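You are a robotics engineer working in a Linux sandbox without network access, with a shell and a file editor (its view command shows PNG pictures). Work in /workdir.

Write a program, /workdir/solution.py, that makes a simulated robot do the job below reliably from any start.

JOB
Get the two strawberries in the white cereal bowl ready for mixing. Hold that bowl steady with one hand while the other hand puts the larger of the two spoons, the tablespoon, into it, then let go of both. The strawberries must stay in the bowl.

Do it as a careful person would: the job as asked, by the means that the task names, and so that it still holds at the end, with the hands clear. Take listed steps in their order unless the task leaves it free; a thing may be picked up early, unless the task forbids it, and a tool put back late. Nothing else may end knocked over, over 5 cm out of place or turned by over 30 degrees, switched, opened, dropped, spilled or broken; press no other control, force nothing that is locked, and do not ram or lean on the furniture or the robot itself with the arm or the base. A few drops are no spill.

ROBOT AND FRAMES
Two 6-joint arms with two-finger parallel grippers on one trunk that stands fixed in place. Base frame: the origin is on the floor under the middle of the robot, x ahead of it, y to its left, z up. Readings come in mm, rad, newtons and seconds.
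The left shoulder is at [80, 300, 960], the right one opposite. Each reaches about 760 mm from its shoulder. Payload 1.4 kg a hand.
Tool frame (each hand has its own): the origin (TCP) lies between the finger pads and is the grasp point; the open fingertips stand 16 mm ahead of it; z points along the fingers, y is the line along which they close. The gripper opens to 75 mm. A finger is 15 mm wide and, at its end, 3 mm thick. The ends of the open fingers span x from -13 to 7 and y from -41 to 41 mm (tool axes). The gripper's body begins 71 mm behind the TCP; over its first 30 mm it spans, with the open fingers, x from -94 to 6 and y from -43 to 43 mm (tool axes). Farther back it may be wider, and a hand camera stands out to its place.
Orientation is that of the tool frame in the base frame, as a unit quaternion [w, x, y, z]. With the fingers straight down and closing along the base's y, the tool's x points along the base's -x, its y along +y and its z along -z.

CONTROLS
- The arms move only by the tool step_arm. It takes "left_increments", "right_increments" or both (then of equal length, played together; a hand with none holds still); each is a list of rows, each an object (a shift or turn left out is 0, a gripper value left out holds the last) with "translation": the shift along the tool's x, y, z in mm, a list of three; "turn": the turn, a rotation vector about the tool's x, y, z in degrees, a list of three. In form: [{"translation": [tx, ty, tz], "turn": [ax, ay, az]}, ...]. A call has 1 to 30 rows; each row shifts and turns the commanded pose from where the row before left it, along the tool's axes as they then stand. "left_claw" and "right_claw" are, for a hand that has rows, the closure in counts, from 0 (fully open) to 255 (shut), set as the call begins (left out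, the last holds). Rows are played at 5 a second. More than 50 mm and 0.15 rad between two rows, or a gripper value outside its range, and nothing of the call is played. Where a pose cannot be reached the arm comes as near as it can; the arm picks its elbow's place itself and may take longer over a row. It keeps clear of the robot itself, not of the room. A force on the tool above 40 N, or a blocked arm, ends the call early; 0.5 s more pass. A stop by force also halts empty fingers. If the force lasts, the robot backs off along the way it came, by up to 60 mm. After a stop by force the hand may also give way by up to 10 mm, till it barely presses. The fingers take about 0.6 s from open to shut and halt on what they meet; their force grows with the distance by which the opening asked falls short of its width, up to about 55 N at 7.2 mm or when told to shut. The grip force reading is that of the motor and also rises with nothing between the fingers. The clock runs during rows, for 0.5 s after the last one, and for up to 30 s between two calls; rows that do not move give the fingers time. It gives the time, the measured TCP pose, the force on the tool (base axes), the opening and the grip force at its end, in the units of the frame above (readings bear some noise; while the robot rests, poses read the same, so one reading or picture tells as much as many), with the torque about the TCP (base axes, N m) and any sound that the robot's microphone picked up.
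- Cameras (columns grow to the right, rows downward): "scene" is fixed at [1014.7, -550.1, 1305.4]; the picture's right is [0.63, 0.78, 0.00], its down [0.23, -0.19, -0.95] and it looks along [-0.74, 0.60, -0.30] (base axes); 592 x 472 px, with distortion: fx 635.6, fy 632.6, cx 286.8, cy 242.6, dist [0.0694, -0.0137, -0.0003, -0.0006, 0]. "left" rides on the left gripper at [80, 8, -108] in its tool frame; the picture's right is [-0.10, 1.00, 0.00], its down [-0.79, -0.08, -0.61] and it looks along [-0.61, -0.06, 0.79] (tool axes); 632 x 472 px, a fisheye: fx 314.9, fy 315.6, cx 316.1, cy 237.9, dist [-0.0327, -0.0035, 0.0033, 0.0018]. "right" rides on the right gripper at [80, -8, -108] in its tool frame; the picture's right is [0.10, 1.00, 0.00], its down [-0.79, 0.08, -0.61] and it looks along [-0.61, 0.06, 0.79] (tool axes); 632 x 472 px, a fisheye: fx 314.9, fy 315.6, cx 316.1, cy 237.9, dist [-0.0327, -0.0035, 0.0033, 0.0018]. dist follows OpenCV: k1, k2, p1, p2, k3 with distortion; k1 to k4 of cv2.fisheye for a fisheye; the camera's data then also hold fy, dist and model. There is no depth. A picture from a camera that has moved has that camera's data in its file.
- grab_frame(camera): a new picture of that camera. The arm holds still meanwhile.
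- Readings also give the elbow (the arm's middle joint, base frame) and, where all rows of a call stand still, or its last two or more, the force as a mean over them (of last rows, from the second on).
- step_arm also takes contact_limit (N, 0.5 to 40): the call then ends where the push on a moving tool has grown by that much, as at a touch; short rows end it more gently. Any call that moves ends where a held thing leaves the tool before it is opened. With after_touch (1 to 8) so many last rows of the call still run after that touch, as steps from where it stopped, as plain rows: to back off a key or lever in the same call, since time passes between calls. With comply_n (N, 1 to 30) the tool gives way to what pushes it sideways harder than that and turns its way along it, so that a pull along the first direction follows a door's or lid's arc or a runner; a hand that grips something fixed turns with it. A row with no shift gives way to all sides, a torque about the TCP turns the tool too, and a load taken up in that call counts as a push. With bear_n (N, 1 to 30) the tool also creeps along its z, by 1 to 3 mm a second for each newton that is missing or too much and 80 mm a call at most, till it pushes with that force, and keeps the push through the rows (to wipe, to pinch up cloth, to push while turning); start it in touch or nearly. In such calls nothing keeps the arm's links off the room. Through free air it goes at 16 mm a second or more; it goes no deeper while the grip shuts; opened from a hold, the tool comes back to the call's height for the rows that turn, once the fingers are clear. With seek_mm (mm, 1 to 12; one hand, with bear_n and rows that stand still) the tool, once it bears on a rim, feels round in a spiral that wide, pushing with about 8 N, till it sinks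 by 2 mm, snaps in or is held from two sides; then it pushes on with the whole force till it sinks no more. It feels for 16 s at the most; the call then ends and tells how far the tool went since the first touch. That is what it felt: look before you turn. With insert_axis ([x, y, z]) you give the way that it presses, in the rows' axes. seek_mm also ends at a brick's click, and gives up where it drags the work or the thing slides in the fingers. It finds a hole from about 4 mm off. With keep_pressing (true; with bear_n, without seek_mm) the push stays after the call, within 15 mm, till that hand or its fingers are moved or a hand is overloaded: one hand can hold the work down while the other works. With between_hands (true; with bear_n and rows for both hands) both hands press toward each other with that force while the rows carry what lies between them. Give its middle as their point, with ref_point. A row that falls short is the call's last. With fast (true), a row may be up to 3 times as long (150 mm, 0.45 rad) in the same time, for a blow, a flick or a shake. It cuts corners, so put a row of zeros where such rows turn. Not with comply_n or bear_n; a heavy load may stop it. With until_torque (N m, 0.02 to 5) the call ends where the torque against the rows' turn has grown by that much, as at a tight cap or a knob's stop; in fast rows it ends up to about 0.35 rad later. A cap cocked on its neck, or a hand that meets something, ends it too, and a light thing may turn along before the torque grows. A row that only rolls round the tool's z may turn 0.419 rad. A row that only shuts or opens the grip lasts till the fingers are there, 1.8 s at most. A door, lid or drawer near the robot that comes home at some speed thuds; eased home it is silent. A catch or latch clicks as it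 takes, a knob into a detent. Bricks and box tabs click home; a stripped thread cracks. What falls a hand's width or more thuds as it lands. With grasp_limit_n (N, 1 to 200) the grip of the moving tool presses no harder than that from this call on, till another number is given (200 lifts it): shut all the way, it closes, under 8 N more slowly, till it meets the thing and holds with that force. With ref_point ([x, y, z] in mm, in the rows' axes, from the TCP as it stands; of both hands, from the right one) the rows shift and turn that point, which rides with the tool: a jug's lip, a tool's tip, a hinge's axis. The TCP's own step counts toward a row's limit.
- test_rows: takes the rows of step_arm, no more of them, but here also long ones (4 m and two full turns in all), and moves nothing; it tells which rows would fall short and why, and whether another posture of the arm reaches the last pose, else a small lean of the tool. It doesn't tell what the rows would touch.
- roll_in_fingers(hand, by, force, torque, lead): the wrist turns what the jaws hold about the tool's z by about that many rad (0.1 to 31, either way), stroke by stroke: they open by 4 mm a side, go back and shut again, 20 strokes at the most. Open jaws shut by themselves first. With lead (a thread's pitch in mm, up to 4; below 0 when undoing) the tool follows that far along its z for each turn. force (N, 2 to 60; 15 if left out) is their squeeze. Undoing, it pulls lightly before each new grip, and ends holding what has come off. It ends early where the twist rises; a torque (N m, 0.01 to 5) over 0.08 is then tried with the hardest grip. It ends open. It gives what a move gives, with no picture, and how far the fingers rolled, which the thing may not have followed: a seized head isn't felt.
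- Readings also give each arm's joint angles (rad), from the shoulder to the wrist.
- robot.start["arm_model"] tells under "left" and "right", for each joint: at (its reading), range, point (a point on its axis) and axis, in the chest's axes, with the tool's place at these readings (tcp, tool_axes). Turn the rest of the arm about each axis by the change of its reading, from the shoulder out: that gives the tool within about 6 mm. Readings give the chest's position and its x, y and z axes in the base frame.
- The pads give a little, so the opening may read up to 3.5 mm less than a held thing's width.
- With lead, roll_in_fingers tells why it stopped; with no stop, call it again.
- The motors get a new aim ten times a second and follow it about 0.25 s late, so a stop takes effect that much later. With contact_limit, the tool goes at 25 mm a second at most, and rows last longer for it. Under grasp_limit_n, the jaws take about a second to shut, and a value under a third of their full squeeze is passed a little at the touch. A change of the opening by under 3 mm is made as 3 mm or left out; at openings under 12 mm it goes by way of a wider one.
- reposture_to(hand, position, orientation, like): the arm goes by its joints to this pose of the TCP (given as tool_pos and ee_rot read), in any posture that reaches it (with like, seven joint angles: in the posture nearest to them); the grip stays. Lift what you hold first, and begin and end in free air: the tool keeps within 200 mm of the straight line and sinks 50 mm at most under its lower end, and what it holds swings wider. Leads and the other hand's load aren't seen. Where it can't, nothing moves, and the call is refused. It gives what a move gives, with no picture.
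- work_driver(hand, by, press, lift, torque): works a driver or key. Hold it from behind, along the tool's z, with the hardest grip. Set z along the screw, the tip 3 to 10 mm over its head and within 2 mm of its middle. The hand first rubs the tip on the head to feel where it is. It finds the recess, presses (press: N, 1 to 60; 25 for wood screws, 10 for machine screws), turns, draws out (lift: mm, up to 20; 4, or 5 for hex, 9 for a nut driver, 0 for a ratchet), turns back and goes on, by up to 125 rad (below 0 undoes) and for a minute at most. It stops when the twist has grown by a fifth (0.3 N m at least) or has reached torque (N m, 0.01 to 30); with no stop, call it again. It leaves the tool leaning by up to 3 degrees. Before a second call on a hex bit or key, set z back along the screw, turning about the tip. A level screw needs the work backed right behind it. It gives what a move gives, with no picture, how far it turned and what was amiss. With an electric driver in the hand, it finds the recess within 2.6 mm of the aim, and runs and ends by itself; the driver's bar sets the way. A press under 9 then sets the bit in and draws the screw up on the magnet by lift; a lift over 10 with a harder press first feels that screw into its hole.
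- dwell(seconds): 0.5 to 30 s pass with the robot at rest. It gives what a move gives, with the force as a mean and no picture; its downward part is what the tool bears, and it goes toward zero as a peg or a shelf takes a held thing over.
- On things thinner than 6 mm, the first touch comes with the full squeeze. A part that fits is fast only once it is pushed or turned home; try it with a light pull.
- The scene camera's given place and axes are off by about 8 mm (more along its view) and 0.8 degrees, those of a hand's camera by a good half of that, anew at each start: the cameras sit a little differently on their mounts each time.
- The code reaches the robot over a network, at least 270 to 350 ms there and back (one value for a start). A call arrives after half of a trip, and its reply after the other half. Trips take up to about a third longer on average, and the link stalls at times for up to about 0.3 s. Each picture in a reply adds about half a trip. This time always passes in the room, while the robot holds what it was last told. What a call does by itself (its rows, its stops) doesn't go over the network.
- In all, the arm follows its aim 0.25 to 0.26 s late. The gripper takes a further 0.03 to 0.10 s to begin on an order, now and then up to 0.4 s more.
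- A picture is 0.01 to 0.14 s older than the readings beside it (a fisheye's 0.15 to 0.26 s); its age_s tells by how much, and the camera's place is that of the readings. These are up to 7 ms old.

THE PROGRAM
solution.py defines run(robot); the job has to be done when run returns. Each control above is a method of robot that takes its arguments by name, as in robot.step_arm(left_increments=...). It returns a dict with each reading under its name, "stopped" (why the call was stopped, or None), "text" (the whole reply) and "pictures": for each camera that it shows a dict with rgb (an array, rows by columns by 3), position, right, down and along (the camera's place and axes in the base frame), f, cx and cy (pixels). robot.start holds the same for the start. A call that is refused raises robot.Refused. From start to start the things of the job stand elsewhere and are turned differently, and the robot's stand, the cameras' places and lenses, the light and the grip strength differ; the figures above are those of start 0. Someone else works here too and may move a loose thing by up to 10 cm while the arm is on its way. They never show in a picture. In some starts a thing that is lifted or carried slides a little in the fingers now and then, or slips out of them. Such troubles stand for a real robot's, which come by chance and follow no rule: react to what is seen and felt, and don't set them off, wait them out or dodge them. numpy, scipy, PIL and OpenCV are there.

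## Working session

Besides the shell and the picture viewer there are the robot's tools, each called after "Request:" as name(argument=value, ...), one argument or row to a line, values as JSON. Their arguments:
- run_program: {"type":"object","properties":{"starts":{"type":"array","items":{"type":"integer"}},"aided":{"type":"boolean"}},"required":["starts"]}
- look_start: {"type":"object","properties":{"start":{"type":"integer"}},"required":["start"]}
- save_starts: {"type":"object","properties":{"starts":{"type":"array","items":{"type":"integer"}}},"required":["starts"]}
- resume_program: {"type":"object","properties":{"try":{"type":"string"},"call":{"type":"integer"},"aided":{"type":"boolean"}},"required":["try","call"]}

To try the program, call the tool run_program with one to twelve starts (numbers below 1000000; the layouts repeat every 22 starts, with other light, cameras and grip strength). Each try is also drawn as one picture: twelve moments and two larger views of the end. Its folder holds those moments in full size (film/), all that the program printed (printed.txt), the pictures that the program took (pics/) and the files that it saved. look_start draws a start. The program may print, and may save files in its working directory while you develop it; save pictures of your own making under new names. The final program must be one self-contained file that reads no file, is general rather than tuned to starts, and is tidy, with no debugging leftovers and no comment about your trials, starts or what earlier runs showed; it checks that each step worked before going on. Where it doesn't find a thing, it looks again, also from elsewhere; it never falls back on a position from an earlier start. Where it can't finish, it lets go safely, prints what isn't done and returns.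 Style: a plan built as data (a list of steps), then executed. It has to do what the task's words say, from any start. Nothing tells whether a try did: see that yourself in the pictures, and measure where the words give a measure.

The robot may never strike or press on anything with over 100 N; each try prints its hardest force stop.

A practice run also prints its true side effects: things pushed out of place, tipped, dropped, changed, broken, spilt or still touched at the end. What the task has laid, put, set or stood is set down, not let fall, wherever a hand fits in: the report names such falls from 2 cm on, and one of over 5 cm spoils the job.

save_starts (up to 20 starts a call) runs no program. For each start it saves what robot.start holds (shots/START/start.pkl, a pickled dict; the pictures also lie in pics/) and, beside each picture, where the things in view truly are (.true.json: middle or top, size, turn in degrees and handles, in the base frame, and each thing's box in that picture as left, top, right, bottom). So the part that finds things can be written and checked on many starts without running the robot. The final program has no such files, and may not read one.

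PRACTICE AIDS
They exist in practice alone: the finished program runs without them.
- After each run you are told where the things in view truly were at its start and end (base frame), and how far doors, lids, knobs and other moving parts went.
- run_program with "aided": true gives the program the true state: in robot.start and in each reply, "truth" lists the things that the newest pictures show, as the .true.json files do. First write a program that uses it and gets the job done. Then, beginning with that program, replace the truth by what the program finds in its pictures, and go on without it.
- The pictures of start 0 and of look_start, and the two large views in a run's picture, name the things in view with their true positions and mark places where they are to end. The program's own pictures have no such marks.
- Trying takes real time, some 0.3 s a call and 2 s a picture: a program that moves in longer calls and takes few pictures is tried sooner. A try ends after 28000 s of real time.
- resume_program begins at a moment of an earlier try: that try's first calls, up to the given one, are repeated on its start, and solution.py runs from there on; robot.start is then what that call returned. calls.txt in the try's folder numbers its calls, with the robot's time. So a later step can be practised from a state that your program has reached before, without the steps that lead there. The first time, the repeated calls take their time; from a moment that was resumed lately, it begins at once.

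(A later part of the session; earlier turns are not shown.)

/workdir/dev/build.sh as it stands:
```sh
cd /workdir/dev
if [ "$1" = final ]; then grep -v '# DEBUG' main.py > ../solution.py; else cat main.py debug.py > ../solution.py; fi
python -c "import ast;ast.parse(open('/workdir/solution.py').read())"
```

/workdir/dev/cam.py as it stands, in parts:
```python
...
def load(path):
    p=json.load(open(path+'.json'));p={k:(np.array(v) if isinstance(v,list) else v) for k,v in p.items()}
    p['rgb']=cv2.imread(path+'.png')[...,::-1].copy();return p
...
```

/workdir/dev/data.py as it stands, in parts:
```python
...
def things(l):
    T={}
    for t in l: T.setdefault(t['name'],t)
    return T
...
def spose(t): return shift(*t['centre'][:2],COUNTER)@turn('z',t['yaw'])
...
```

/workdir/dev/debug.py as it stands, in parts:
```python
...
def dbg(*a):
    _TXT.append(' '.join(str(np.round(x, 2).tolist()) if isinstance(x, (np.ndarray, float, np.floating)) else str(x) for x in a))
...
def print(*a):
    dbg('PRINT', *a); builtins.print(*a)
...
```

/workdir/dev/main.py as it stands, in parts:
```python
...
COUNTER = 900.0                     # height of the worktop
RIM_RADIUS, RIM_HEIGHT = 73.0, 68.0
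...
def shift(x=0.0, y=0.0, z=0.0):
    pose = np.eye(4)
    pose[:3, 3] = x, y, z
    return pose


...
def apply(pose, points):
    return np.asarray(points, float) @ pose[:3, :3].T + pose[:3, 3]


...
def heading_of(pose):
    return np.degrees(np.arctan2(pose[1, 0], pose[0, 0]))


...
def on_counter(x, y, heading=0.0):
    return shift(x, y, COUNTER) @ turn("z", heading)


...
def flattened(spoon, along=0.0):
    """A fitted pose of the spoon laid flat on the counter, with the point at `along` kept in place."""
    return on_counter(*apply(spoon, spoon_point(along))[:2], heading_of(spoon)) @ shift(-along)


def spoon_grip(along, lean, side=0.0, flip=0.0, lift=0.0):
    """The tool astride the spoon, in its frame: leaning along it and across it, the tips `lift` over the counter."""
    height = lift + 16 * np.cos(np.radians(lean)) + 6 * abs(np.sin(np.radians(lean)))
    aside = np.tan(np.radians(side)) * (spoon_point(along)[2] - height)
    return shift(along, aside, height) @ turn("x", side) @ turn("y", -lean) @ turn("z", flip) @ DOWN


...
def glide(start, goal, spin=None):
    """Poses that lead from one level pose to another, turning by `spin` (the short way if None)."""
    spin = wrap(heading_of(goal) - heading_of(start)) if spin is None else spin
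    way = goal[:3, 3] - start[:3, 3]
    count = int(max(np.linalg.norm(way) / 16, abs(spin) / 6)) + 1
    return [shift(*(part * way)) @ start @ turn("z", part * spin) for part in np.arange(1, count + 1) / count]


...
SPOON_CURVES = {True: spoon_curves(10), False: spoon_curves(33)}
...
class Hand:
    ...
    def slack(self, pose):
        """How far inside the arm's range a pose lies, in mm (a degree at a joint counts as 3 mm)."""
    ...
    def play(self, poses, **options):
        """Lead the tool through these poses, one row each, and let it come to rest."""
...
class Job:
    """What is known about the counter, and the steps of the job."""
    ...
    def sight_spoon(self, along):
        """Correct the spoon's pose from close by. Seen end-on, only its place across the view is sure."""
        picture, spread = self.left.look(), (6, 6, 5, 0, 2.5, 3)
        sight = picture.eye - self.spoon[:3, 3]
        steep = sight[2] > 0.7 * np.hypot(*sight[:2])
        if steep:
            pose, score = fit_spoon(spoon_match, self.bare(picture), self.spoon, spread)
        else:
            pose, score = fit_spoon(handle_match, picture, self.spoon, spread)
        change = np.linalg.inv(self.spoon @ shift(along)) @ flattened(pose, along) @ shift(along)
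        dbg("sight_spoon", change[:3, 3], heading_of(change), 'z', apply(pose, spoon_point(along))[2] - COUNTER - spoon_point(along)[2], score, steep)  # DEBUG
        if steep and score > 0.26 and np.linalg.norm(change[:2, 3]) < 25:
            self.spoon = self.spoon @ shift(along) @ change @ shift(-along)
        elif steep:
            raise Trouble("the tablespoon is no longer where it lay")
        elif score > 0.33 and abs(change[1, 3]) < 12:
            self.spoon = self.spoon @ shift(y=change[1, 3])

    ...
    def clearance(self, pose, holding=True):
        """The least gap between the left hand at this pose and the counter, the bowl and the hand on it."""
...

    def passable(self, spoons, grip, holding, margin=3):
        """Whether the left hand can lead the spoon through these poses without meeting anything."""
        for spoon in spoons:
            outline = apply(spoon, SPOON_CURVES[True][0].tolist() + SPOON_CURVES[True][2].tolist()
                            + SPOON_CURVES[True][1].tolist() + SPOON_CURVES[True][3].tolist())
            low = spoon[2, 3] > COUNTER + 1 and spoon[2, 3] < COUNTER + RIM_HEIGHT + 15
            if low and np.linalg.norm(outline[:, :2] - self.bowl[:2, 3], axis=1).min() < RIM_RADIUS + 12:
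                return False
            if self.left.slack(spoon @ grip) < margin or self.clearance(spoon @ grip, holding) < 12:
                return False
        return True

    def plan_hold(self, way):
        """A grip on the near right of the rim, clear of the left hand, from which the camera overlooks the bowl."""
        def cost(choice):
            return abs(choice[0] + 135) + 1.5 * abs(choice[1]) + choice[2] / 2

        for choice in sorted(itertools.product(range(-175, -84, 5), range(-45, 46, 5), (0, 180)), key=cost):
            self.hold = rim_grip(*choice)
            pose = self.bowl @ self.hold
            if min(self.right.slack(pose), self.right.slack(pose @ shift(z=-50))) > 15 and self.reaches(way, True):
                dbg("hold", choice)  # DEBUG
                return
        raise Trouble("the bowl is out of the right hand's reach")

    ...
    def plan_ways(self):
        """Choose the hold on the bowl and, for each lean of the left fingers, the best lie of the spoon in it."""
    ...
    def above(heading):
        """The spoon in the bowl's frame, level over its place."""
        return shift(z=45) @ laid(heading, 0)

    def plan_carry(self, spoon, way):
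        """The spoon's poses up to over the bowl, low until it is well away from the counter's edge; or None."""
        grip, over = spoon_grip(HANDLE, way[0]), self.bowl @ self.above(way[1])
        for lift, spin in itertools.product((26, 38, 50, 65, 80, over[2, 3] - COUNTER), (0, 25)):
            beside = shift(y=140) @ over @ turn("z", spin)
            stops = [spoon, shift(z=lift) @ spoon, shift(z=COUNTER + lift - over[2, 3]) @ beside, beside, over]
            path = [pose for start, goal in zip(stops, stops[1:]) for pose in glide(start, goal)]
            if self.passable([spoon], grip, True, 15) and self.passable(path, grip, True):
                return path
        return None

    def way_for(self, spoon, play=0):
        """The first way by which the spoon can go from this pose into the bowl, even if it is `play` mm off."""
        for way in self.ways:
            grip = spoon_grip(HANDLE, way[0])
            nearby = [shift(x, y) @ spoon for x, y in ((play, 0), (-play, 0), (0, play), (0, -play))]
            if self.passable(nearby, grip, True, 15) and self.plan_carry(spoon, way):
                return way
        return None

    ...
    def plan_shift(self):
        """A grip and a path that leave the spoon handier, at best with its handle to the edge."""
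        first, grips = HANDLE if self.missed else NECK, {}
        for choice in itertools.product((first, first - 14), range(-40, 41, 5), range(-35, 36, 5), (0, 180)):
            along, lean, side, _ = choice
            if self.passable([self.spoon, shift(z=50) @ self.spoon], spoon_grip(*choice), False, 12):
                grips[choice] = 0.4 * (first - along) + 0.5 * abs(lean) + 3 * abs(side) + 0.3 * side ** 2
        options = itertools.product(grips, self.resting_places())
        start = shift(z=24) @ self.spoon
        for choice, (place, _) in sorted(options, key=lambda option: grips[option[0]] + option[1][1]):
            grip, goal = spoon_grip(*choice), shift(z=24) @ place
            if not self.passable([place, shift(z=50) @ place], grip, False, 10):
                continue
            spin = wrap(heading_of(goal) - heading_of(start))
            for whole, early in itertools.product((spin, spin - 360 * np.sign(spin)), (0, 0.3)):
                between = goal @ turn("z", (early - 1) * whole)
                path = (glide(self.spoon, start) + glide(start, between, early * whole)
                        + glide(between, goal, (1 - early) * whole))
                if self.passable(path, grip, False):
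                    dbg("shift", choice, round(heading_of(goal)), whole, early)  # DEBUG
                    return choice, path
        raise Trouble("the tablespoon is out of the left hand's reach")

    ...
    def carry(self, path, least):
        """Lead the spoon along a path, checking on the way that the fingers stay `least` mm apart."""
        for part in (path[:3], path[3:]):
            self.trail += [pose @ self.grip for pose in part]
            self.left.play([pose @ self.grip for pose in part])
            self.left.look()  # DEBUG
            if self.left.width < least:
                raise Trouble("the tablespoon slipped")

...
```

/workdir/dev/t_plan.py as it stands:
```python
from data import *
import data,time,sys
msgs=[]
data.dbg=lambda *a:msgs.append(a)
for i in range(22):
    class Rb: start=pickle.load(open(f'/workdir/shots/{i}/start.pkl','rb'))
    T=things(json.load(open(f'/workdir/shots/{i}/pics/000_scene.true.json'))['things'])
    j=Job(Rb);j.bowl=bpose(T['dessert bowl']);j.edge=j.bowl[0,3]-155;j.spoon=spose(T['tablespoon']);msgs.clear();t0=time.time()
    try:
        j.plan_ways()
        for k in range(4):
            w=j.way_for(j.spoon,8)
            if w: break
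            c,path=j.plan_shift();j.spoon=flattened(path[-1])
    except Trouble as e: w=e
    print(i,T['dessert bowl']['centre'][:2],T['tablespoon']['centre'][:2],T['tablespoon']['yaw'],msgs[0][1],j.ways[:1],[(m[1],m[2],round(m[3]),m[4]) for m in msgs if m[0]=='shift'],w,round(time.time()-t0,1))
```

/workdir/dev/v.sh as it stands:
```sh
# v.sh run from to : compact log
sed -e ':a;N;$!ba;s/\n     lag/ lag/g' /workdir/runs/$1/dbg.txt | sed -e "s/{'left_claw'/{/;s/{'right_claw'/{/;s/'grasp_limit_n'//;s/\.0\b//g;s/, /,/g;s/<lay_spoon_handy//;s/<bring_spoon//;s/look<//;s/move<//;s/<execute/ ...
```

```bash
cd /workdir/dev && head -20 data.py; bash build.sh; python t_plan.py
```

```text
import glob,pickle,json,numpy as np,os
exec(open('/workdir/dev/main.py').read())
def dbg(*a):pass
OUTLINES=SPOON_CURVES
class H:
    def __init__(s,pose,width): s.pose,s.width=pose,width
def things(l):
    T={}
    for t in l: T.setdefault(t['name'],t)
    return T
def scene_set(ids):
    for i in ids:
        d=pickle.load(open(f'/workdir/shots/{i}/start.pkl','rb'))
        yield i,Picture(d['pictures']['scene']),things(json.load(open(f'/workdir/shots/{i}/pics/000_scene.true.json'))['things'])
def spose(t): return shift(*t['centre'][:2],COUNTER)@turn('z',t['yaw'])
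def draw(pic,im,pose,curves,col):
    for c in curves:
        cv2.polylines(im,[(pic.project(apply(pose,c))*8).astype(np.int32)],False,col,1,cv2.LINE_AA,3)
def bgr(pic,a=1.3): return cv2.convertScaleAbs(pic.data['rgb'][...,::-1].copy(),alpha=a)

0 [600.0, -100.0] [513.0, 151.0] -126.0 (-135, 20, 0) [(60, -52, 20)] [((-15.0, 10, 10, 0), -40, 86, 0.3)] (60, -52, 20) 0.2
1 [500.0, -150.0] [532.0, 95.0] -137.0 (-135, 0, 0) [(51, -57, 20)] [((-15.0, -5, 10, 0), -40, 97, 0.3)] (51, -57, 20) 0.2
2 [500.0, -100.0] [468.0, 227.0] -129.0 (-135, 0, 0) [(45, -62, 20)] [((-15.0, -5, 0, 0), -50, 79, 0)] (45, -62, 20) 0.2
3 [500.0, -50.0] [472.0, 190.0] -65.0 (-135, 0, 0) [(42, -62, 20)] [] (42, -62, 20) 0.0
4 [500.0, -100.0] [518.0, 73.0] 39.0 (-135, 0, 0) [(45, -62, 20)] [((-15.0, 40, 0, 0), -10, -49, 0)] (45, -62, 20) 0.1
5 [500.0, -50.0] [494.0, 200.0] -16.0 (-135, 0, 0) [(42, -62, 20)] [] (42, -62, 20) 0.0
6 [450.0, -150.0] [510.0, 81.0] -89.0 (-135, 0, 0) [(45, -62, 20)] [] (45, -62, 20) 0.0
7 [500.0, -100.0] [473.0, 105.0] -136.0 (-135, 0, 0) [(45, -62, 20)] [((-15.0, 5, 5, 0), -10, 126, 0.3)] (45, -62, 20) 0.2
8 [450.0, -150.0] [385.0, 180.0] -82.0 (-135, 0, 0) [(45, -62, 20)] [] (45, -62, 20) 0.0
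9 [500.0, -150.0] [431.0, 180.0] 170.0 (-135, 0, 0) [(51, -57, 20)] [((-15.0, -5, 0, 180), 50, -120, 0)] (51, -57, 20) 0.2
10 [500.0, -150.0] [459.0, 51.0] -10.0 (-135, 0, 0) [(51, -57, 20)] [] (51, -57, 20) 0.0
11 [450.0, -150.0] [379.0, 148.0] 78.0 (-135, 0, 0) [(45, -62, 20)] [((-15.0, 0, 0, 0), -10, -88, 0)] (45, -62, 20) 0.2
12 [550.0, -100.0] [470.0, 188.0] 18.0 (-135, 5, 0) [(54, -62, 20)] [] (54, -62, 20) 0.0
13 [500.0, -50.0] [482.0, 137.0] 54.0 (-135, 0, 0) [(42, -62, 20)] [] (30, -52, 14) 0.0
14 [500.0, -150.0] [488.0, 67.0] 172.0 (-135, 0, 0) [(51, -57, 20)] [((-15.0, -25, 0, 180), -90, 98, 0)] (45, -62, 14) 0.2
15 [500.0, -50.0] [420.0, 220.0] 174.0 (-135, 0, 0) [(42, -62, 20)] [((-15.0, -5, 0, 180), -70, 116, 0)] (42, -62, 20) 0.2
16 [500.0, -100.0] [422.0, 202.0] -62.0 (-135, 0, 0) [(45, -62, 20)] [] (45, -62, 20) 0.0
17 [500.0, -150.0] [433.0, 124.0] -88.0 (-135, 0, 0) [(51, -57, 20)] [] (45, -62, 14) 0.0
18 [500.0, -100.0] [456.0, 232.0] -152.0 (-135, 0, 0) [(45, -62, 20)] [((-15.0, -5, 0, 180), 50, -158, 0)] (45, -62, 20) 0.2
19 [600.0, -200.0] [550.0, 121.0] 101.0 (-135, 15, 0) [(72, -52, 20)] [((-15.0, -25, 0, 0), 90, -11, 0), ((-29.0, 10, -5, 0), 40, -50, 0)] (72, -52, 20) 0.4
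20 [550.0, -50.0] [481.0, 121.0] -30.0 (-140, 5, 0) [(48, -57, 20)] [] (48, -57, 20) 0.0
21 [500.0, -100.0] [418.0, 117.0] -48.0 (-135, 0, 0) [(45, -62, 20)] [] (45, -62, 20) 0.0
```

```bash
cd /workdir/dev && python - <<'E'
s=open('main.py').read()
def rep(a,b,n=1):
    global s
    assert s.count(a)==n,(s.count(a),a)
    s=s.replace(a,b)
rep('''        for part in (path[:3], path[3:]):
            self.trail += [pose @ self.grip for pose in part]
            self.left.play([pose @ self.grip for pose in part])
''','''        sag = np.clip(self.left.aim[2, 3] - (self.spoon @ self.grip)[2, 3], 0, 15)
        poses = [shift(z=sag) @ pose @ self.grip for pose in path]
        dbg("sag", sag, 'lift', path[2][2, 3] - COUNTER, len(path))  # DEBUG
        for part in (poses[:2], poses[2:]):
            self.trail += part
            self.left.play(part)
''')
rep("shift(z=24) @ self.spoon","shift(z=17) @ self.spoon")
rep("shift(z=24) @ place","shift(z=17) @ place")
open('main.py','w').write(s)
E
bash build.sh; python t_plan.py | awk '{print $1,$(NF-3),$(NF-2),$(NF-1)}' | tr '\n' ';'; cat sumry.py
```

```text
0 (60, -52, 20);1 (51, -57, 20);2 (45, -62, 20);3 (42, -62, 20);4 (45, -62, 20);5 (42, -62, 20);6 (45, -62, 20);7 (45, -62, 20);8 (45, -62, 20);9 (51, -57, 20);10 (51, -57, 20);11 (45, -62, 20);12 (54, -62, 20);13 (30, -52, 14);14 (45, -62, 14);15 (42, -62, 20);16 (45, -62, 20);17 (45, -62, 14);18 (45, -62, 20);19 (72, -52, 20);20 (48, -57, 20);21 (45, -62, 20);import sys,glob,re
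for d in sorted(glob.glob('/workdir/runs/'+sys.argv[1]+'_start*'),key=lambda s:int(s.split('start')[1])):
    L=open(d+'/dbg.txt').read().split('\n');out=[]
    for i,l in enumerate(L):
        if l.startswith('shift') or l.startswith('way '): out.append(l.replace('.0','').replace(', ',','))
        if 'fingers<take_spoon' in l:
            t=[x for x in L[i:i+4] if '| spoon' in x]
            out.append('w'+re.search(r' w ([0-9.]+)',l)[1]+(' t'+re.search(r'spoon \[.*?\] y\S+ t(\d+)',t[0])[1] if t else ''))
        if l.startswith('sight_spoon'): out.append('s%s%s'%(l.split()[-2],l.split()[-1][0]))
        if l.startswith('see_spoon'): out.append('S'+l.split()[-1])
        if l.startswith('sight_carried'): out.append('c'+l.split()[-1])
        if l.startswith('in_bowl'): out.append('in'+l.split()[-1])
        if l.startswith('check'): out.append('ck'+'/'.join(l.split()[-2:]))
        if l.startswith('PRINT'): out.append('!'+l[6:].split(':')[-1][:28] if 'Done' not in l else 'DONE')
    t=[l for l in L if '| spoon' in l and 'bowl [' in l]
    m=lambda l:[[float(x) for x in g.split(',')] for g in re.findall(r'\[(.*?)\]',l)[-2:]]
    e=''
    if t:
        (s,b),(_,b0)=m(t[-1]),m(t[0]); e='END rel (%d,%d) z%d %s bowl moved (%d,%d) %s'%(s[0]-b[0],s[1]-b[1],s[2],re.search(r'spoon \[.*?\] y\S+ (t\d+)',t[-1])[1],b[0]-b0[0],b[1]-b0[1],t[-1].split()[-2])
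    n=int(d.split('start')[1]);print(n,'L%d'%(n%22),' '.join(out),e)
```

Request:
run_program(
  starts=[154,176,152,173,155,168,160,171],
  aided=true,
)

```text
start 154: the program ran to its end; ended at 240 s after 130 calls; force stops 0; side effects: none; picture: runs/014_start154/film.png
truly, at the start (base frame, mm): tablespoon middle [513.0, 151.0, 910.0], turned -126.0 degrees; dessert bowl middle [600.0, -100.0, 934.0], turned -90.0 degrees; strawberry middle [582.0, -107.0, 921.0], turned -62.0 degrees; left island cupboard door middle [529.0, 179.0, 511.0], turned to 0.0 degrees (shut 0.0, open 108.0); right island cupboard door middle [529.0, -179.0, 511.0], turned to 0.0 degrees (shut 0.0, open 108.0); top utensil unit drawer middle [728.0, -582.0, 780.0], slid to 0.0 (shut 0.0, open 475.0); top cutlery unit drawer middle [728.0, 582.0, 780.0], slid to 0.0 (shut 0.0, open 475.0)
truly, at the end (base frame, mm): tablespoon middle [582.0, -59.0, 958.0], turned -56.0 degrees; dessert bowl middle [612.0, -108.0, 934.0], turned -103.0 degrees; strawberry middle [602.0, -117.0, 921.0], turned -97.0 degrees; strawberry middle [627.0, -100.0, 920.0], turned -106.0 degrees; strawberry slice middle [872.0, -36.0, 964.0], turned -121.0 degrees; strawberry slice middle [866.0, 7.0, 958.0], turned 0.0 degrees; strawberry slice middle [876.0, -16.0, 956.0], turned 68.0 degrees; strawberry slice middle [896.0, -30.0, 958.0], turned 11.0 degrees; strawberry slice middle [877.0, 23.0, 956.0], turned 157.0 degrees; strawberry slice middle [891.0, 4.0, 954.0], turned -1.0 degrees; strawberry slice middle [904.0, 9.0, 959.0], turned -82.0 degrees; strawberry slice middle [916.0, -28.0, 955.0], turned -32.0 degrees; cutting board middle [900.0, 0.0, 909.0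], turned -90.0 degrees; glass bowl middle [907.0, 4.0, 943.0], turned -90.0 degrees; strawberry slice middle [922.0, -5.0, 960.0], turned 126.0 degrees; strawberry slice middle [907.0, 32.0, 956.0], turned 110.0 degrees
truly, parts that move: left island cupboard door turns from 0 (shut) to 108 (open) degrees: 0 at the start, 0 to 0 on the way, 0 at the end; right island cupboard door turns from 0 (shut) to 108 (open) degrees: 0 at the start, 0 to 0 on the way, 0 at the end; top utensil unit drawer slides from 0 (shut) to 475 (open) mm: 0 at the start, 0 to 0 on the way, 0 at the end; top cutlery unit drawer slides from 0 (shut) to 475 (open) mm: 0 at the start, 0 to 0 on the way, 0 at the end
Could not bring the tablespoon over the bowl: the left arm stopped in row 8 (left hand): the held thing left the tool; the commanded pose is now the measured one.
Could not confirm what is in the bowl: it does not show the tablespoon.
Could not hold the bowl: the right arm stopped in row 2 (right hand): the held thing left the tool; the commanded pose is now the measured one.
Done: the tablespoon is in the bowl with the strawberries.

start 176: the program ran to its end; ended at 169 s after 95 calls; force stops 0; side effects: none; picture: runs/014_start176/film.png
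truly, at the start (base frame, mm): tablespoon middle [513.0, 151.0, 910.0], turned -126.0 degrees; dessert bowl middle [600.0, -100.0, 934.0], turned -90.0 degrees; strawberry middle [582.0, -107.0, 921.0], turned -62.0 degrees; right island cupboard door middle [529.0, -179.0, 511.0], turned to 0.0 degrees (shut 0.0, open 108.0); left island cupboard door middle [529.0, 179.0, 511.0], turned to 0.0 degrees (shut 0.0, open 108.0); top cutlery unit drawer middle [728.0, 582.0, 780.0], slid to 0.0 (shut 0.0, open 475.0); top utensil unit drawer middle [728.0, -582.0, 780.0], slid to 0.0 (shut 0.0, open 475.0)
truly, at the end (base frame, mm): tablespoon middle [571.0, -54.0, 957.0], turned -57.0 degrees; dessert bowl middle [601.0, -101.0, 934.0], turned -93.0 degrees; strawberry middle [587.0, -118.0, 921.0], turned -55.0 degrees; strawberry middle [617.0, -92.0, 920.0], turned -85.0 degrees; strawberry slice middle [872.0, -36.0, 964.0], turned -121.0 degrees; cutting board middle [900.0, 0.0, 909.0], turned -90.0 degrees; glass bowl middle [907.0, 4.0, 943.0], turned -90.0 degrees; strawberry slice middle [907.0, 32.0, 956.0], turned 110.0 degrees; teaspoon middle [815.0, -400.0, 907.0], turned -15.0 degrees; strawberry slice middle [935.0, 2.0, 970.0], turned -155.0 degrees
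truly, parts that move: right island cupboard door turns from 0 (shut) to 108 (open) degrees: 0 at the start, 0 to 0 on the way, 0 at the end; left island cupboard door turns from 0 (shut) to 108 (open) degrees: 0 at the start, 0 to 0 on the way, 0 at the end; top cutlery unit drawer slides from 0 (shut) to 475 (open) mm: 0 at the start, 0 to 0 on the way, 0 at the end; top utensil unit drawer slides from 0 (shut) to 475 (open) mm: 0 at the start, 0 to 0 on the way, 0 at the end; clamshell lid turns from 0 (shut) to 180 (open) degrees: 180 at the start, 180 to 180 on the way, 180 at the end
Done: the tablespoon is in the bowl with the strawberries.

start 152: the program ran to its end; ended at 83 s after 50 calls; force stops 0; side effects: none; picture: runs/014_start152/film.png
truly, at the start (base frame, mm): tablespoon middle [481.0, 121.0, 910.0], turned -30.0 degrees; dessert bowl middle [550.0, -50.0, 934.0], turned -90.0 degrees; strawberry middle [532.0, -57.0, 921.0], turned -62.0 degrees; left island cupboard door middle [479.0, 229.0, 511.0], turned to 0.0 degrees (shut 0.0, open 108.0); right island cupboard door middle [479.0, -129.0, 511.0], turned to 0.0 degrees (shut 0.0, open 108.0); top utensil unit drawer middle [678.0, -532.0, 780.0], slid to 0.0 (shut 0.0, open 475.0)
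truly, at the end (base frame, mm): tablespoon middle [523.0, 58.0, 910.0], turned -30.0 degrees; dessert bowl middle [550.0, -50.0, 934.0], turned -92.0 degrees; strawberry middle [538.0, -70.0, 921.0], turned -66.0 degrees; strawberry middle [566.0, -37.0, 921.0], turned -81.0 degrees; strawberry slice middle [857.0, 82.0, 956.0], turned 110.0 degrees; glass bowl middle [857.0, 54.0, 943.0], turned -90.0 degrees; cutting board middle [850.0, 50.0, 909.0], turned -90.0 degrees; teaspoon middle [765.0, -350.0, 907.0], turned -15.0 degrees
truly, parts that move: left island cupboard door turns from 0 (shut) to 108 (open) degrees: 0 at the start, 0 to 0 on the way, 0 at the end; right island cupboard door turns from 0 (shut) to 108 (open) degrees: 0 at the start, 0 to 0 on the way, 0 at the end; top utensil unit drawer slides from 0 (shut) to 475 (open) mm: 0 at the start, 0 to 0 on the way, 0 at the end
Could not bring the tablespoon over the bowl: the tablespoon is no longer where it lay.
Could not lay the tablespoon handy: the tablespoon is out of the left hand's reach.
Could not lay the tablespoon handy: the tablespoon is out of the left hand's reach.
Could not lay the tablespoon handy: the tablespoon is out of the left hand's reach.
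Could not lay the tablespoon handy: the tablespoon is out of the left hand's reach.
Could not lay the tablespoon handy: the tablespoon is out of the left hand's reach.
Not done: lay the tablespoon handy; hold the bowl; bring the tablespoon over the bowl; lay the tablespoon in the bowl; let go of the tablespoon; let go of the bowl

start 173: the program ran to its end; ended at 237 s after 126 calls; force stops 0; side effects: none; picture: runs/014_start173/film.png
truly, at the start (base frame, mm): tablespoon middle [550.0, 121.0, 910.0], turned 101.0 degrees; dessert bowl middle [600.0, -200.0, 934.0], turned -90.0 degrees; strawberry middle [582.0, -207.0, 921.0], turned -62.0 degrees; top cutlery unit drawer middle [728.0, 482.0, 780.0], slid to 0.0 (shut 0.0, open 475.0); right island cupboard door middle [529.0, -279.0, 511.0], turned to 0.0 degrees (shut 0.0, open 108.0)
truly, at the end (base frame, mm): tablespoon middle [580.0, -167.0, 954.0], turned -54.0 degrees; dessert bowl middle [605.0, -201.0, 934.0], turned -94.0 degrees; strawberry middle [590.0, -217.0, 921.0], turned -60.0 degrees; strawberry middle [620.0, -188.0, 921.0], turned -81.0 degrees; strawberry slice middle [872.0, -136.0, 964.0], turned -121.0 degrees; strawberry slice middle [866.0, -93.0, 958.0], turned 0.0 degrees; strawberry slice middle [876.0, -116.0, 956.0], turned 68.0 degrees; strawberry slice middle [896.0, -130.0, 958.0], turned 11.0 degrees; strawberry slice middle [877.0, -77.0, 956.0], turned 157.0 degrees; strawberry slice middle [891.0, -96.0, 954.0], turned -1.0 degrees; strawberry slice middle [904.0, -91.0, 959.0], turned -82.0 degrees; strawberry slice middle [916.0, -128.0, 955.0], turned -32.0 degrees; glass bowl middle [907.0, -96.0, 943.0], turned -90.0 degrees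; cutting board middle [900.0, -100.0, 909.0], turned -90.0 degrees; strawberry slice middle [907.0, -68.0, 956.0], turned 110.0 degrees; strawberry slice middle [922.0, -105.0, 960.0], turned 126.0 degrees
truly, parts that move: top cutlery unit drawer slides from 0 (shut) to 475 (open) mm: 0 at the start, 0 to 0 on the way, 0 at the end; right island cupboard door turns from 0 (shut) to 108 (open) degrees: 0 at the start, 0 to 0 on the way, 0 at the end; left island cupboard door turns from 0 (shut) to 108 (open) degrees: 0 at the start, 0 to 0 on the way, 0 at the end
Could not lay the tablespoon handy: the tablespoon is no longer where it lay.
Could not lay the tablespoon handy: the tablespoon is no longer where it lay.
Done: the tablespoon is in the bowl with the strawberries.

start 155: the program ran to its end; ended at 136 s after 75 calls; force stops 0; side effects: none; picture: runs/014_start155/film.png
truly, at the start (base frame, mm): tablespoon middle [532.0, 95.0, 910.0], turned -137.0 degrees; dessert bowl middle [500.0, -150.0, 934.0], turned -90.0 degrees; strawberry middle [482.0, -157.0, 921.0], turned -62.0 degrees; strawberry middle [516.0, -136.0, 921.0], turned -79.0 degrees; right island cupboard door middle [429.0, -229.0, 511.0], turned to 0.0 degrees (shut 0.0, open 108.0); left island cupboard door middle [429.0, 129.0, 511.0], turned to 0.0 degrees (shut 0.0, open 108.0); top cutlery unit drawer middle [628.0, 532.0, 780.0], slid to 0.0 (shut 0.0, open 475.0)
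truly, at the end (base frame, mm): tablespoon middle [482.0, -113.0, 954.0], turned -56.0 degrees; dessert bowl middle [501.0, -152.0, 934.0], turned -92.0 degrees; strawberry middle [488.0, -171.0, 921.0], turned -71.0 degrees; strawberry middle [516.0, -137.0, 921.0], turned -78.0 degrees; strawberry slice middle [772.0, -86.0, 964.0], turned -121.0 degrees; strawberry slice middle [804.0, -41.0, 959.0], turned -82.0 degrees; glass bowl middle [807.0, -46.0, 943.0], turned -90.0 degrees; cutting board middle [800.0, -50.0, 909.0], turned -90.0 degrees; strawberry slice middle [807.0, -18.0, 956.0], turned 110.0 degrees; strawberry slice middle [822.0, -55.0, 960.0], turned 126.0 degrees; strawberry slice middle [835.0, -48.0, 970.0], turned -155.0 degrees; strawberry slice middle [837.0, -31.0, 955.0], turned 4.0 degrees; strawberry slice middle [844.0, -34.0, 960.0], turned 86.0 degrees; teaspoon middle [715.0, -450.0, 907.0], turned -15.0 degrees
truly, parts that move: right island cupboard door turns from 0 (shut) to 108 (open) degrees: 0 at the start, 0 to 0 on the way, 0 at the end; left island cupboard door turns from 0 (shut) to 108 (open) degrees: 0 at the start, 0 to 0 on the way, 0 at the end; top cutlery unit drawer slides from 0 (shut) to 475 (open) mm: 0 at the start, 0 to 0 on the way, 0 at the end; clamshell lid turns from 0 (shut) to 180 (open) degrees: 180 at the start, 180 to 180 on the way, 180 at the end
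Done: the tablespoon is in the bowl with the strawberries.

start 168: the program ran to its end; ended at 141 s after 72 calls; force stops 0; side effects: none; picture: runs/014_start168/film.png
truly, at the start (base frame, mm): tablespoon middle [488.0, 67.0, 910.0], turned 172.0 degrees; dessert bowl middle [500.0, -150.0, 934.0], turned -90.0 degrees; strawberry middle [482.0, -157.0, 921.0], turned -62.0 degrees; right island cupboard door middle [429.0, -229.0, 511.0], turned to 0.0 degrees (shut 0.0, open 108.0); left island cupboard door middle [429.0, 129.0, 511.0], turned to 0.0 degrees (shut 0.0, open 108.0); top cutlery unit drawer middle [628.0, 532.0, 780.0], slid to 0.0 (shut 0.0, open 475.0)
truly, at the end (base frame, mm): tablespoon middle [471.0, -120.0, 954.0], turned -44.0 degrees; dessert bowl middle [500.0, -151.0, 934.0], turned -92.0 degrees; strawberry middle [484.0, -157.0, 921.0], turned -77.0 degrees; strawberry middle [515.0, -137.0, 921.0], turned -80.0 degrees; strawberry slice middle [772.0, -86.0, 964.0], turned -121.0 degrees; strawberry slice middle [777.0, -27.0, 956.0], turned 157.0 degrees; strawberry slice middle [804.0, -41.0, 959.0], turned -82.0 degrees; glass bowl middle [807.0, -46.0, 943.0], turned -90.0 degrees; cutting board middle [800.0, -50.0, 909.0], turned -90.0 degrees; strawberry slice middle [807.0, -18.0, 956.0], turned 110.0 degrees; strawberry slice middle [835.0, -48.0, 970.0], turned -155.0 degrees; strawberry slice middle [837.0, -31.0, 955.0], turned 4.0 degrees; strawberry slice middle [844.0, -34.0, 960.0], turned 86.0 degrees; teaspoon middle [715.0, -450.0, 907.0], turned -15.0 degrees
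truly, parts that move: right island cupboard door turns from 0 (shut) to 108 (open) degrees: 0 at the start, 0 to 0 on the way, 0 at the end; left island cupboard door turns from 0 (shut) to 108 (open) degrees: 0 at the start, 0 to 0 on the way, 0 at the end; top cutlery unit drawer slides from 0 (shut) to 475 (open) mm: 0 at the start, 0 to 0 on the way, 0 at the end; clamshell lid turns from 0 (shut) to 180 (open) degrees: 180 at the start, 180 to 180 on the way, 180 at the end
Done: the tablespoon is in the bowl with the strawberries.

start 160: the program ran to its end; ended at 171 s after 91 calls; force stops 0; side effects: none; picture: runs/014_start160/film.png
truly, at the start (base frame, mm): tablespoon middle [510.0, 81.0, 910.0], turned -89.0 degrees; dessert bowl middle [450.0, -150.0, 934.0], turned -90.0 degrees; strawberry middle [432.0, -157.0, 921.0], turned -62.0 degrees; strawberry middle [466.0, -136.0, 921.0], turned -79.0 degrees
truly, at the end (base frame, mm): tablespoon middle [432.0, -111.0, 954.0], turned -62.0 degrees; dessert bowl middle [451.0, -151.0, 934.0], turned -92.0 degrees; strawberry middle [430.0, -156.0, 921.0], turned -58.0 degrees; strawberry middle [466.0, -137.0, 921.0], turned -81.0 degrees; strawberry slice middle [722.0, -86.0, 964.0], turned -121.0 degrees; strawberry slice middle [716.0, -43.0, 958.0], turned 0.0 degrees; strawberry slice middle [727.0, -27.0, 956.0], turned 157.0 degrees; strawberry slice middle [754.0, -41.0, 959.0], turned -82.0 degrees; glass bowl middle [757.0, -46.0, 943.0], turned -90.0 degrees; cutting board middle [750.0, -50.0, 909.0], turned -90.0 degrees; strawberry slice middle [757.0, -18.0, 956.0], turned 110.0 degrees; strawberry slice middle [772.0, -55.0, 960.0], turned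 126.0 degrees; strawberry slice middle [785.0, -48.0, 970.0], turned -155.0 degrees; strawberry slice middle [787.0, -31.0, 955.0], turned 4.0 degrees; strawberry slice middle [794.0, -34.0, 960.0], turned 86.0 degrees; teaspoon middle [665.0, -450.0, 907.0], turned -15.0 degrees
truly, parts that move: clamshell lid turns from 0 (shut) to 180 (open) degrees: 180 at the start, 180 to 180 on the way, 180 at the end
Could not bring the tablespoon over the bowl: the left arm stopped in row 7 (left hand): the held thing left the tool; the commanded pose is now the measured one.
Could not confirm what is in the bowl: it does not show the tablespoon.
Done: the tablespoon is in the bowl with the strawberries.

start 171: the program ran to its end; ended at 99 s after 52 calls; force stops 0; side effects: none; picture: runs/014_start171/film.png
truly, at the start (base frame, mm): tablespoon middle [433.0, 124.0, 910.0], turned -88.0 degrees; dessert bowl middle [500.0, -150.0, 934.0], turned -90.0 degrees; strawberry middle [482.0, -157.0, 921.0], turned -62.0 degrees; right island cupboard door middle [429.0, -229.0, 511.0], turned to 0.0 degrees (shut 0.0, open 108.0); left island cupboard door middle [429.0, 129.0, 511.0], turned to 0.0 degrees (shut 0.0, open 108.0); top cutlery unit drawer middle [628.0, 532.0, 780.0], slid to 0.0 (shut 0.0, open 475.0)
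truly, at the end (base frame, mm): tablespoon middle [472.0, -106.0, 956.0], turned -54.0 degrees; dessert bowl middle [502.0, -150.0, 934.0], turned -92.0 degrees; strawberry middle [485.0, -163.0, 921.0], turned -67.0 degrees; strawberry middle [517.0, -135.0, 921.0], turned -77.0 degrees; strawberry slice middle [772.0, -86.0, 964.0], turned -121.0 degrees; strawberry slice middle [766.0, -43.0, 958.0], turned 0.0 degrees; strawberry slice middle [776.0, -66.0, 956.0], turned 68.0 degrees; strawberry slice middle [796.0, -80.0, 958.0], turned 11.0 degrees; strawberry slice middle [777.0, -27.0, 956.0], turned 157.0 degrees; strawberry slice middle [803.0, -81.0, 942.0], turned -104.0 degrees; strawberry slice middle [804.0, -41.0, 959.0], turned -82.0 degrees; strawberry slice middle [816.0, -78.0, 955.0], turned -32.0 degrees; glass bowl middle [807.0, -46.0, 943.0], turned -90.0 degrees; cutting board middle [800.0, -50.0, 909.0], turned -90.0 degrees; strawberry slice middle [807.0, -18.0, 956.0], turned 110.0 degrees; strawberry slice middle [822.0, -55.0, 960.0], turned 126.0 degrees
truly, parts that move: right island cupboard door turns from 0 (shut) to 108 (open) degrees: 0 at the start, 0 to 0 on the way, 0 at the end; left island cupboard door turns from 0 (shut) to 108 (open) degrees: 0 at the start, 0 to 0 on the way, 0 at the end; top cutlery unit drawer slides from 0 (shut) to 475 (open) mm: 0 at the start, 0 to 0 on the way, 0 at the end
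Done: the tablespoon is in the bowl with the strawberries.
```

```bash
cd /workdir/dev && sed -i "s/if l.startswith('sight_carried'): out.append('c'+l.split()\[-1\])/if l.startswith('sight_rest'): out.append('r'+l.split()[-1])\n        if 'RESYNC' in l or 'out of reach' in l: out.append('RESYNC' if 'RESYNC' in l else 'OOR')/" sumry.py && python sumry.py 014; bash v.sh 014_start154 | grep -v "lies\|LEANT" | grep -B12 -A8 "PRINT Could not hold" | cut -c1-180
```

```text
152 L20 S0.64 way (48,-57,20) s-0.0T ! the tablespoon is no longer S0.49 S0.48 ! the tablespoon is out of th S0.49 ! the tablespoon is out of th S0.48 ! the tablespoon is out of th S0.49 ! the tablespoon is out of th S0.5 ! the tablespoon is out of th ! lay the tablespoon handy; h END rel (-27,108) z910 t4 bowl moved (0,0) y-92.0
154 L0 S0.5 shift (-29,5,10,0) -40 897 0.3 s0.43T s0.5T w10.1 t5 S0.5 way (60,-52,20) s0.48T s0.49F w11.7 t2 ! the held thing left the too ck0.63/735.03 in0.14 ck0.65/672.96 in0.14 ck0.62/829.52 in0.12 ck0.69/731.1 in0.12 ! it does not show the tables S0.54 S0.51 ! the held thing left the too S0.5 way (66,-57,20) s0.46T s0.64F w11.7 t5 r0.38 r0.48 ck0.59/147.86 in0.55 DONE END rel (-30,49) z958 t15 bowl moved (12,-8) y-103.0
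155 L1 S0.31 shift (-15,-5,10,0) -40 98.11 0.3 s0.4T s0.38T w7.8 t9 S0.45 way (51,-57,20) s0.43T s0.5F w13.8 t4 r0.6 r0.72 ck0.63/395.09 in0.5 DONE END rel (-19,39) z954 t19 bowl moved (1,-2) y-92.0
160 L6 S0.55 way (45,-62,20) s0.53T s0.48F w13.0 t2 ! the held thing left the too ck0.81/1069.59 in0.06 ck0.65/877.13 in0.05 ck0.75/1137.01 in0.09 ck0.65/940.13 in0.07 ! it does not show the tables S0.58 S0.57 way (45,-62,20) s0.5T s0.44F w14.4 t4 r0.73 r0.71 ck0.72/368.11 in0.57 DONE END rel (-19,40) z954 t20 bowl moved (1,-1) y-92.0
168 L14 S0.54 shift (-15,-25,0,180) -90 99.15 0 s0.34T s0.38T w9.9 t3 S0.52 way (45,-47,17) s0.46T s0.41F w13.6 t4 r0.65 r0.71 ck0.52/433.05 in0.47 DONE END rel (-29,31) z954 t19 bowl moved (0,-1) y-92.0
171 L17 S0.57 way (45,-57,14) s0.41T s0.5F w12.2 t1 r0.65 r0.68 ck0.63/310.92 in0.42 DONE END rel (-30,44) z956 t18 bowl moved (2,0) y-92.0
173 L19 S0.5 S0.47 shift (-15,-25,0,0) 90 -11.47 0 s0.02T ! the tablespoon is no longer S0.57 S0.53 shift (-15,-40,-20,180) 80 -18.16 0 s0.25T ! the tablespoon is no longer S0.51 shift (-15,-40,-15,180) 70 -325 0 s0.26T s0.27T w2.7 t72 S0.52 shift (-52,10,-5,0) -10 -103.34 0.3 s0.49T s0.48T w13.5 t4 S0.56 way (72,-52,20) s0.52T s0.62F w14.7 t4 r0.53 r0.56 ck0.63/237.06 in0.4 DONE END rel (-25,34) z954 t20 bowl moved (5,-1) y-94.0
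176 L0 S0.56 shift (-29,5,10,0) -40 88.17 0.3 s0.46T s0.43T w2.2 t82 S0.45 shift (-52,15,0,0) -10 50.91 0 s0.51T s0.48T w13.8 t4 S0.54 way (63,-57,20) s0.48T s0.64F w11.8 t4 r0.41 r0.72 ck0.63/175.64 in0.39 DONE END rel (-30,47) z957 t16 bowl moved (1,-1) y-93.0
  c74 pic 25 left locate<find_spoon | spoon [539,181,910] y-32 t4 |  bowl [605,-103,934] y-96 t0
see_spoon [550.28,173.3,904.06] -34.42 0.51
  c75 t142 r n16 [533.8,-143.9,1022.8] F [3.4,0.4,1.3] w 74.9   travel<hold_bowl  lag [1.32,2.19,1.82] 1.2
  c76 pic 26 right sight_bowl<hold_bowl | spoon [539,181,910] y-32 t4 |  bowl [605,-103,934] y-96 t0
sight_bowl [611.95,-103.51,904.13] [-1.05,-2.66,0] 0.69 rim [608.8,-102.27,972.05]
  c77 t145 r n5 [542.9,-147,989.4] F [6.6,2.9,2] w 40.2  {: 119} steer<hold_bowl  lag [0.53,4.31,-3.42] 0.79
  c78 pic 27 right sight_bowl<hold_bowl | spoon [539,181,910] y-32 t4 |  bowl [605,-103,934] y-96 t0
sight_bowl [612.22,-104.39,905.18] [-0.75,-2.79,0.01] 0.62 rim [608.91,-103.5,973.09]
  c79 t147 r n5 [553.9,-153.7,988.7] F [-1.6,0.5,2.8] w 40.2   steer<hold_bowl  lag [0,4.75,8.87] 1.29
  c80 t149 r n4 [557.7,-155.5,973.6] F [-0.7,0.8,2.2] w 40.2   steer<hold_bowl  lag [0.84,4.21,10.36] 1.38
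at rim [-1.51,0.57,-1.78]
  c81 t152 r n8 [559.4,-151.7,970] F [9,3.4,4] w 3.5 stopped in row 2 (right hand): the held thing left the tool; the commanded pose is now the measured one {: 255,: 10} fingers<ho
PRINT Could not hold the bowl: the right arm stopped in row 2 (right hand): the held thing left the tool; the commanded pose is now the measured one.
  c82 t155 r n4 [559.8,-152.7,969.6] F [-0.1,0.5,-0.5] w 45.6  {: 99,: 200} fingers<release_bowl<let_go_safely  lag [0.4,-1,-0.4] 0.11
  c83 t157 r n7 [534.4,-147,1002.3] F [1.4,-0.4,-2.2] w 45.6   release_bowl<let_go_safely  lag [0.46,-2.43,-10.14] 1.27
  c84 pic 28 scene scene<bowl_hints<locate<find_bowl | spoon [539,181,910] y-32 t4 |  bowl [611,-108,934] y-103 t0
scene bowl [620.87,-124.23,900] 0.58
  c85 t161 r n15 [538.2,-150.3,1058.4] F [-5.5,-0.8,-4.3] w 74.5  {: 0} travel<point_at<locate  lag [-0.57,-0.33,-4.47] 0.93
  c86 pic 29 right locate<find_bowl | spoon [539,181,910] y-32 t4 |  bowl [611,-108,934] y-103 t0
see_bowl [617.03,-109.03,905.54] 0.65 681.81
hold (-135,25,0)
```

```bash
cd /workdir/dev && bash v.sh 014_start173 | grep -v "lies\|LEANT" | grep -B5 -A2 "PRINT Could not" | cut -c1-180; bash v.sh 014_start173 | grep -A12 "^sag" | tail -14 | cut -c1-180
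```

```text
see_spoon [551.47,120.22,889.52] 101.47 0.47
shift (-15,-25,0,0) 90 -11.47 0
  c15 t32 l n28 [553.1,105,957.2] F [1.4,0,-1.7] w 75   travel  lag [-1.43,-0.11,-11.84] 1.57
  c16 pic 7 left sight_spoon | spoon [581,29,910] y101 t4 |  bowl [600,-200,934] y-90 t0
sight_spoon [4.35,-3.45,0] -0.98 z -1.28 0.02 True
PRINT Could not lay the tablespoon handy: the tablespoon is no longer where it lay.
  c17 t35 l n4 [554.1,104.4,1006.8] F [-3.6,1.2,-2.5] w 75   rise<release_spoon  lag [-0.43,-0.71,-3.2] 0.7
  c18 pic 8 scene scene<bowl_hints<locate<find_bowl | spoon [581,29,910] y101 t4 |  bowl [600,-200,934] y-90 t0
--
see_spoon [589.08,29.1,886.01] 98.16 0.53
shift (-15,-40,-20,180) 80 -18.16 0
  c27 t58 l n16 [570.1,9.7,959.3] F [6.5,-3.2,0.4] w 75   travel  lag [-3.62,-2.3,-8.81] 1.16
  c28 pic 13 left sight_spoon | spoon [581,29,910] y101 t4 |  bowl [600,-200,934] y-90 t0
sight_spoon [-2.6,6.58,0] 3.98 z -7 0.25 True
PRINT Could not lay the tablespoon handy: the tablespoon is no longer where it lay.
  c29 t60 l n4 [570.1,10.4,1016.6] F [-6,2.5,-1.7] w 75   rise<release_spoon  lag [-3.62,-1.6,6.6] 0.77
  c30 pic 14 scene scene<bowl_hints<locate<find_bowl | spoon [581,29,910] y101 t4 |  bowl [600,-200,934] y-90 t0
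--
sag 0 lift 40 33
  c105 t199 l n3 [493.8,228.5,928.6] F [0.1,-0.1,-3] w 14.7   carry  lag [-2.97,0.19,-8.72] 1.54
  c106 pic 36 left carry | spoon [546,218,934] y-11 t4 |  bowl [604,-200,935] y-94 t1
  c107 t206 l n30 [544.1,-111.4,1008.5] F [-9.5,8.4,-2.4] w 14.7   carry  lag [-1.71,2.75,-1.64] 0.76
  c108 t207 l n2 [544.3,-127.1,1009.2] F [-5.4,4,-1.9] w 14.7   carry  lag [-1.51,2.6,-0.94] 0.73
  c109 pic 37 left carry | spoon [573,-173,1002] y-54 t9 |  bowl [604,-200,935] y-94 t1
  c110 pic 38 left sight_rest<lay_spoon_in | spoon [573,-173,1002] y-54 t9 |  bowl [604,-200,935] y-94 t1
sight_rest [1.6,6.87,0.06] [-0.31,2.46,0] 0.53
     LEANT -4.1 4.05
  c111 t211 l n10 [549.1,-124.5,1008.6] F [-3.1,1.5,0.2] w 14.7   steer<lay_spoon_in  lag [-0.14,1.35,6.73] 0.26
  c112 pic 39 left sight_rest<lay_spoon_in | spoon [577,-167,983] y-54 t26 |  bowl [604,-200,935] y-94 t1
sight_rest [0.26,7.76,2.82] [0.7,2.66,0] 0.56
  c113 t214 l n4 [551.1,-123.9,983.7] F [5,-3.5,1.6] w 14.7   steer<lay_spoon_in  lag [4.56,-0.2,3.74] 1.25
```

```bash
cd /workdir/dev && python - <<'E'
s=open('main.py').read()
def rep(a,b,n=1):
    global s
    assert s.count(a)==n,(s.count(a),a)
    s=s.replace(a,b)
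def cut(a,b,new=''):
    global s
    i=s.index(a);j=s.index(b,i)
    s=s[:i]+new+s[j:]
cut('    def passable(','    def plan_hold(','''    def room(self, spoon):
        """How far the spoon at this pose keeps from the bowl's rim, seen from above."""
        outline = apply(spoon, np.vstack(SPOON_CURVES[True][:4]))
        return np.linalg.norm(outline[:, :2] - self.bowl[:2, 3], axis=1).min() - RIM_RADIUS

    def reachable(self, spoons, grip, holding, margin):
        """Whether the left hand can have this grip on the spoon at these poses without meeting anything."""
        return all(self.left.slack(spoon @ grip) > margin and self.clearance(spoon @ grip, holding) > 12
                   for spoon in spoons)

    def passable(self, path, grip, holding):
        """Whether the left hand can lead the spoon along this path, clear of the bowl until it is above it."""
        low = [spoon for spoon in path if COUNTER + 10 < spoon[2, 3] < COUNTER + RIM_HEIGHT + 15]
        return all(self.room(spoon) > 12 for spoon in low) and self.reachable(path, grip, holding, 3)

''')
rep("if self.passable([spoon], grip, True, 15) and self.passable(path, grip, True):","if self.reachable([spoon], grip, True, 15) and self.passable(path, grip, True):")
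rep("if self.passable(nearby, grip, True, 15) and","if self.reachable(nearby, grip, True, 15) and")
rep("if self.passable([self.spoon, shift(z=50) @ self.spoon], spoon_grip(*choice), False, 12):","if self.reachable([self.spoon, shift(z=50) @ self.spoon], spoon_grip(*choice), False, 12):")
rep("if not self.passable([place, shift(z=50) @ place], grip, False, 10):","if not self.reachable([place, shift(z=50) @ place], grip, False, 10):")
rep('''        start = shift(z=17) @ self.spoon
''','''        clear = next(pose for y in itertools.count(0, 10) if self.room(pose := shift(y=y, z=4) @ self.spoon) > 15)
        start = shift(z=13) @ clear
''')
rep('''                path = (glide(self.spoon, start) + glide(start, between, early * whole)
''','''                path = (glide(self.spoon, clear) + [start] + glide(start, between, early * whole)
''')
rep("if steep and score > 0.26 and","if steep and score > 0.2 and")
open('main.py','w').write(s)
E
cat > t_mc.py <<'E'
from data import *
import data,time,sys
from multiprocessing import Pool
msgs=[]
data.dbg=lambda *a:msgs.append(a)
def one(a):
    i,seed,mode=a
    rng=np.random.default_rng(seed*100+i)
    class Rb: start=pickle.load(open(f'/workdir/shots/{i}/start.pkl','rb'))
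    T=things(json.load(open(f'/workdir/shots/{i}/pics/000_scene.true.json'))['things'])
    j=Job(Rb);j.bowl=on_counter(*(np.array(T['dessert bowl']['centre'][:2])+(5,0)));j.edge=j.bowl[0,3]-157;s0=shift(5)@spose(T['tablespoon']);msgs.clear();t0=time.time()
    b0=j.bowl
    while True:
        a=rng.uniform(0,7);d=rng.uniform(50,100)
        if mode=='spoon': j.spoon=shift(d*np.cos(a),d*np.sin(a))@s0
        if mode=='slip': j.spoon=shift(rng.normal(0,30),rng.normal(0,40))@on_counter(b0[0,3]-35,b0[1,3]+210,rng.normal(-50,50))
        if mode=='bowl': j.spoon=s0;j.bowl=shift(d*np.cos(a),d*np.sin(a))@b0
        if j.room(j.spoon)>-22 and j.spoon[0,3]>j.edge+30 and j.edge+60<j.bowl[0,3]<j.edge+205: break
    s=j.spoon;room=j.room(s)
    try:
        j.plan_ways()
        for k in range(4):
            w=j.way_for(j.spoon,8)
            if w: break
            c,path=j.plan_shift();j.spoon=flattened(path[-1])
    except Trouble as e: w=str(e)
    return i,(j.bowl[:2,3].round().tolist(),s[:2,3].round().tolist(),round(heading_of(s)),round(room)),[m[1] for m in msgs if m[0]=='shift'],w,round(time.time()-t0,1)
if __name__=='__main__':
    R=Pool(2).map(one,[(i,k,sys.argv[1]) for i in range(22) for k in range(int(sys.argv[2]))])
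    bad=[r for r in R if not isinstance(r[3],tuple)]
    print(len(bad),'of',len(R),'max time',max(r[4] for r in R),'shifts',np.bincount([len(r[2]) for r in R]),'side>=15',sum(any(abs(c[2])>=15 for c in r[2]) for r in R))
    for r in bad[:25]: print(r)
E
time python t_mc.py spoon 20; python t_mc.py slip 10; python t_mc.py bowl 10
```

```text
0 of 440 max time 0.5 shifts [195 209  36] side>=15 56
0 of 220 max time 0.4 shifts [167  52   1] side>=15 8
1 of 220 max time 0.8 shifts [ 87 116  17] side>=15 2
(19, ([640.0, -262.0], [555.0, 121.0], 101, 222), [], "the bowl is out of the left hand's reach", 0.2)
real	0m30.920s
user	0m55.574s
sys	0m0.259s
```

```bash
cd /workdir/dev && bash build.sh && python t_plan.py | awk '{print $1,$(NF-3),$(NF-2),$(NF-1)}' | tr '\n' ';'
```

```text
0 (60, -52, 20);1 (51, -57, 20);2 (45, -62, 20);3 (42, -62, 20);4 (45, -62, 20);5 (42, -62, 20);6 (45, -62, 20);7 (45, -62, 20);8 (45, -62, 20);9 (51, -57, 20);10 (51, -57, 20);11 (45, -62, 20);12 (54, -62, 20);13 (30, -52, 14);14 (45, -62, 14);15 (42, -62, 20);16 (45, -62, 20);17 (45, -62, 14);18 (45, -62, 20);19 (72, -52, 20);20 (48, -57, 20);21 (45, -62, 20);
```

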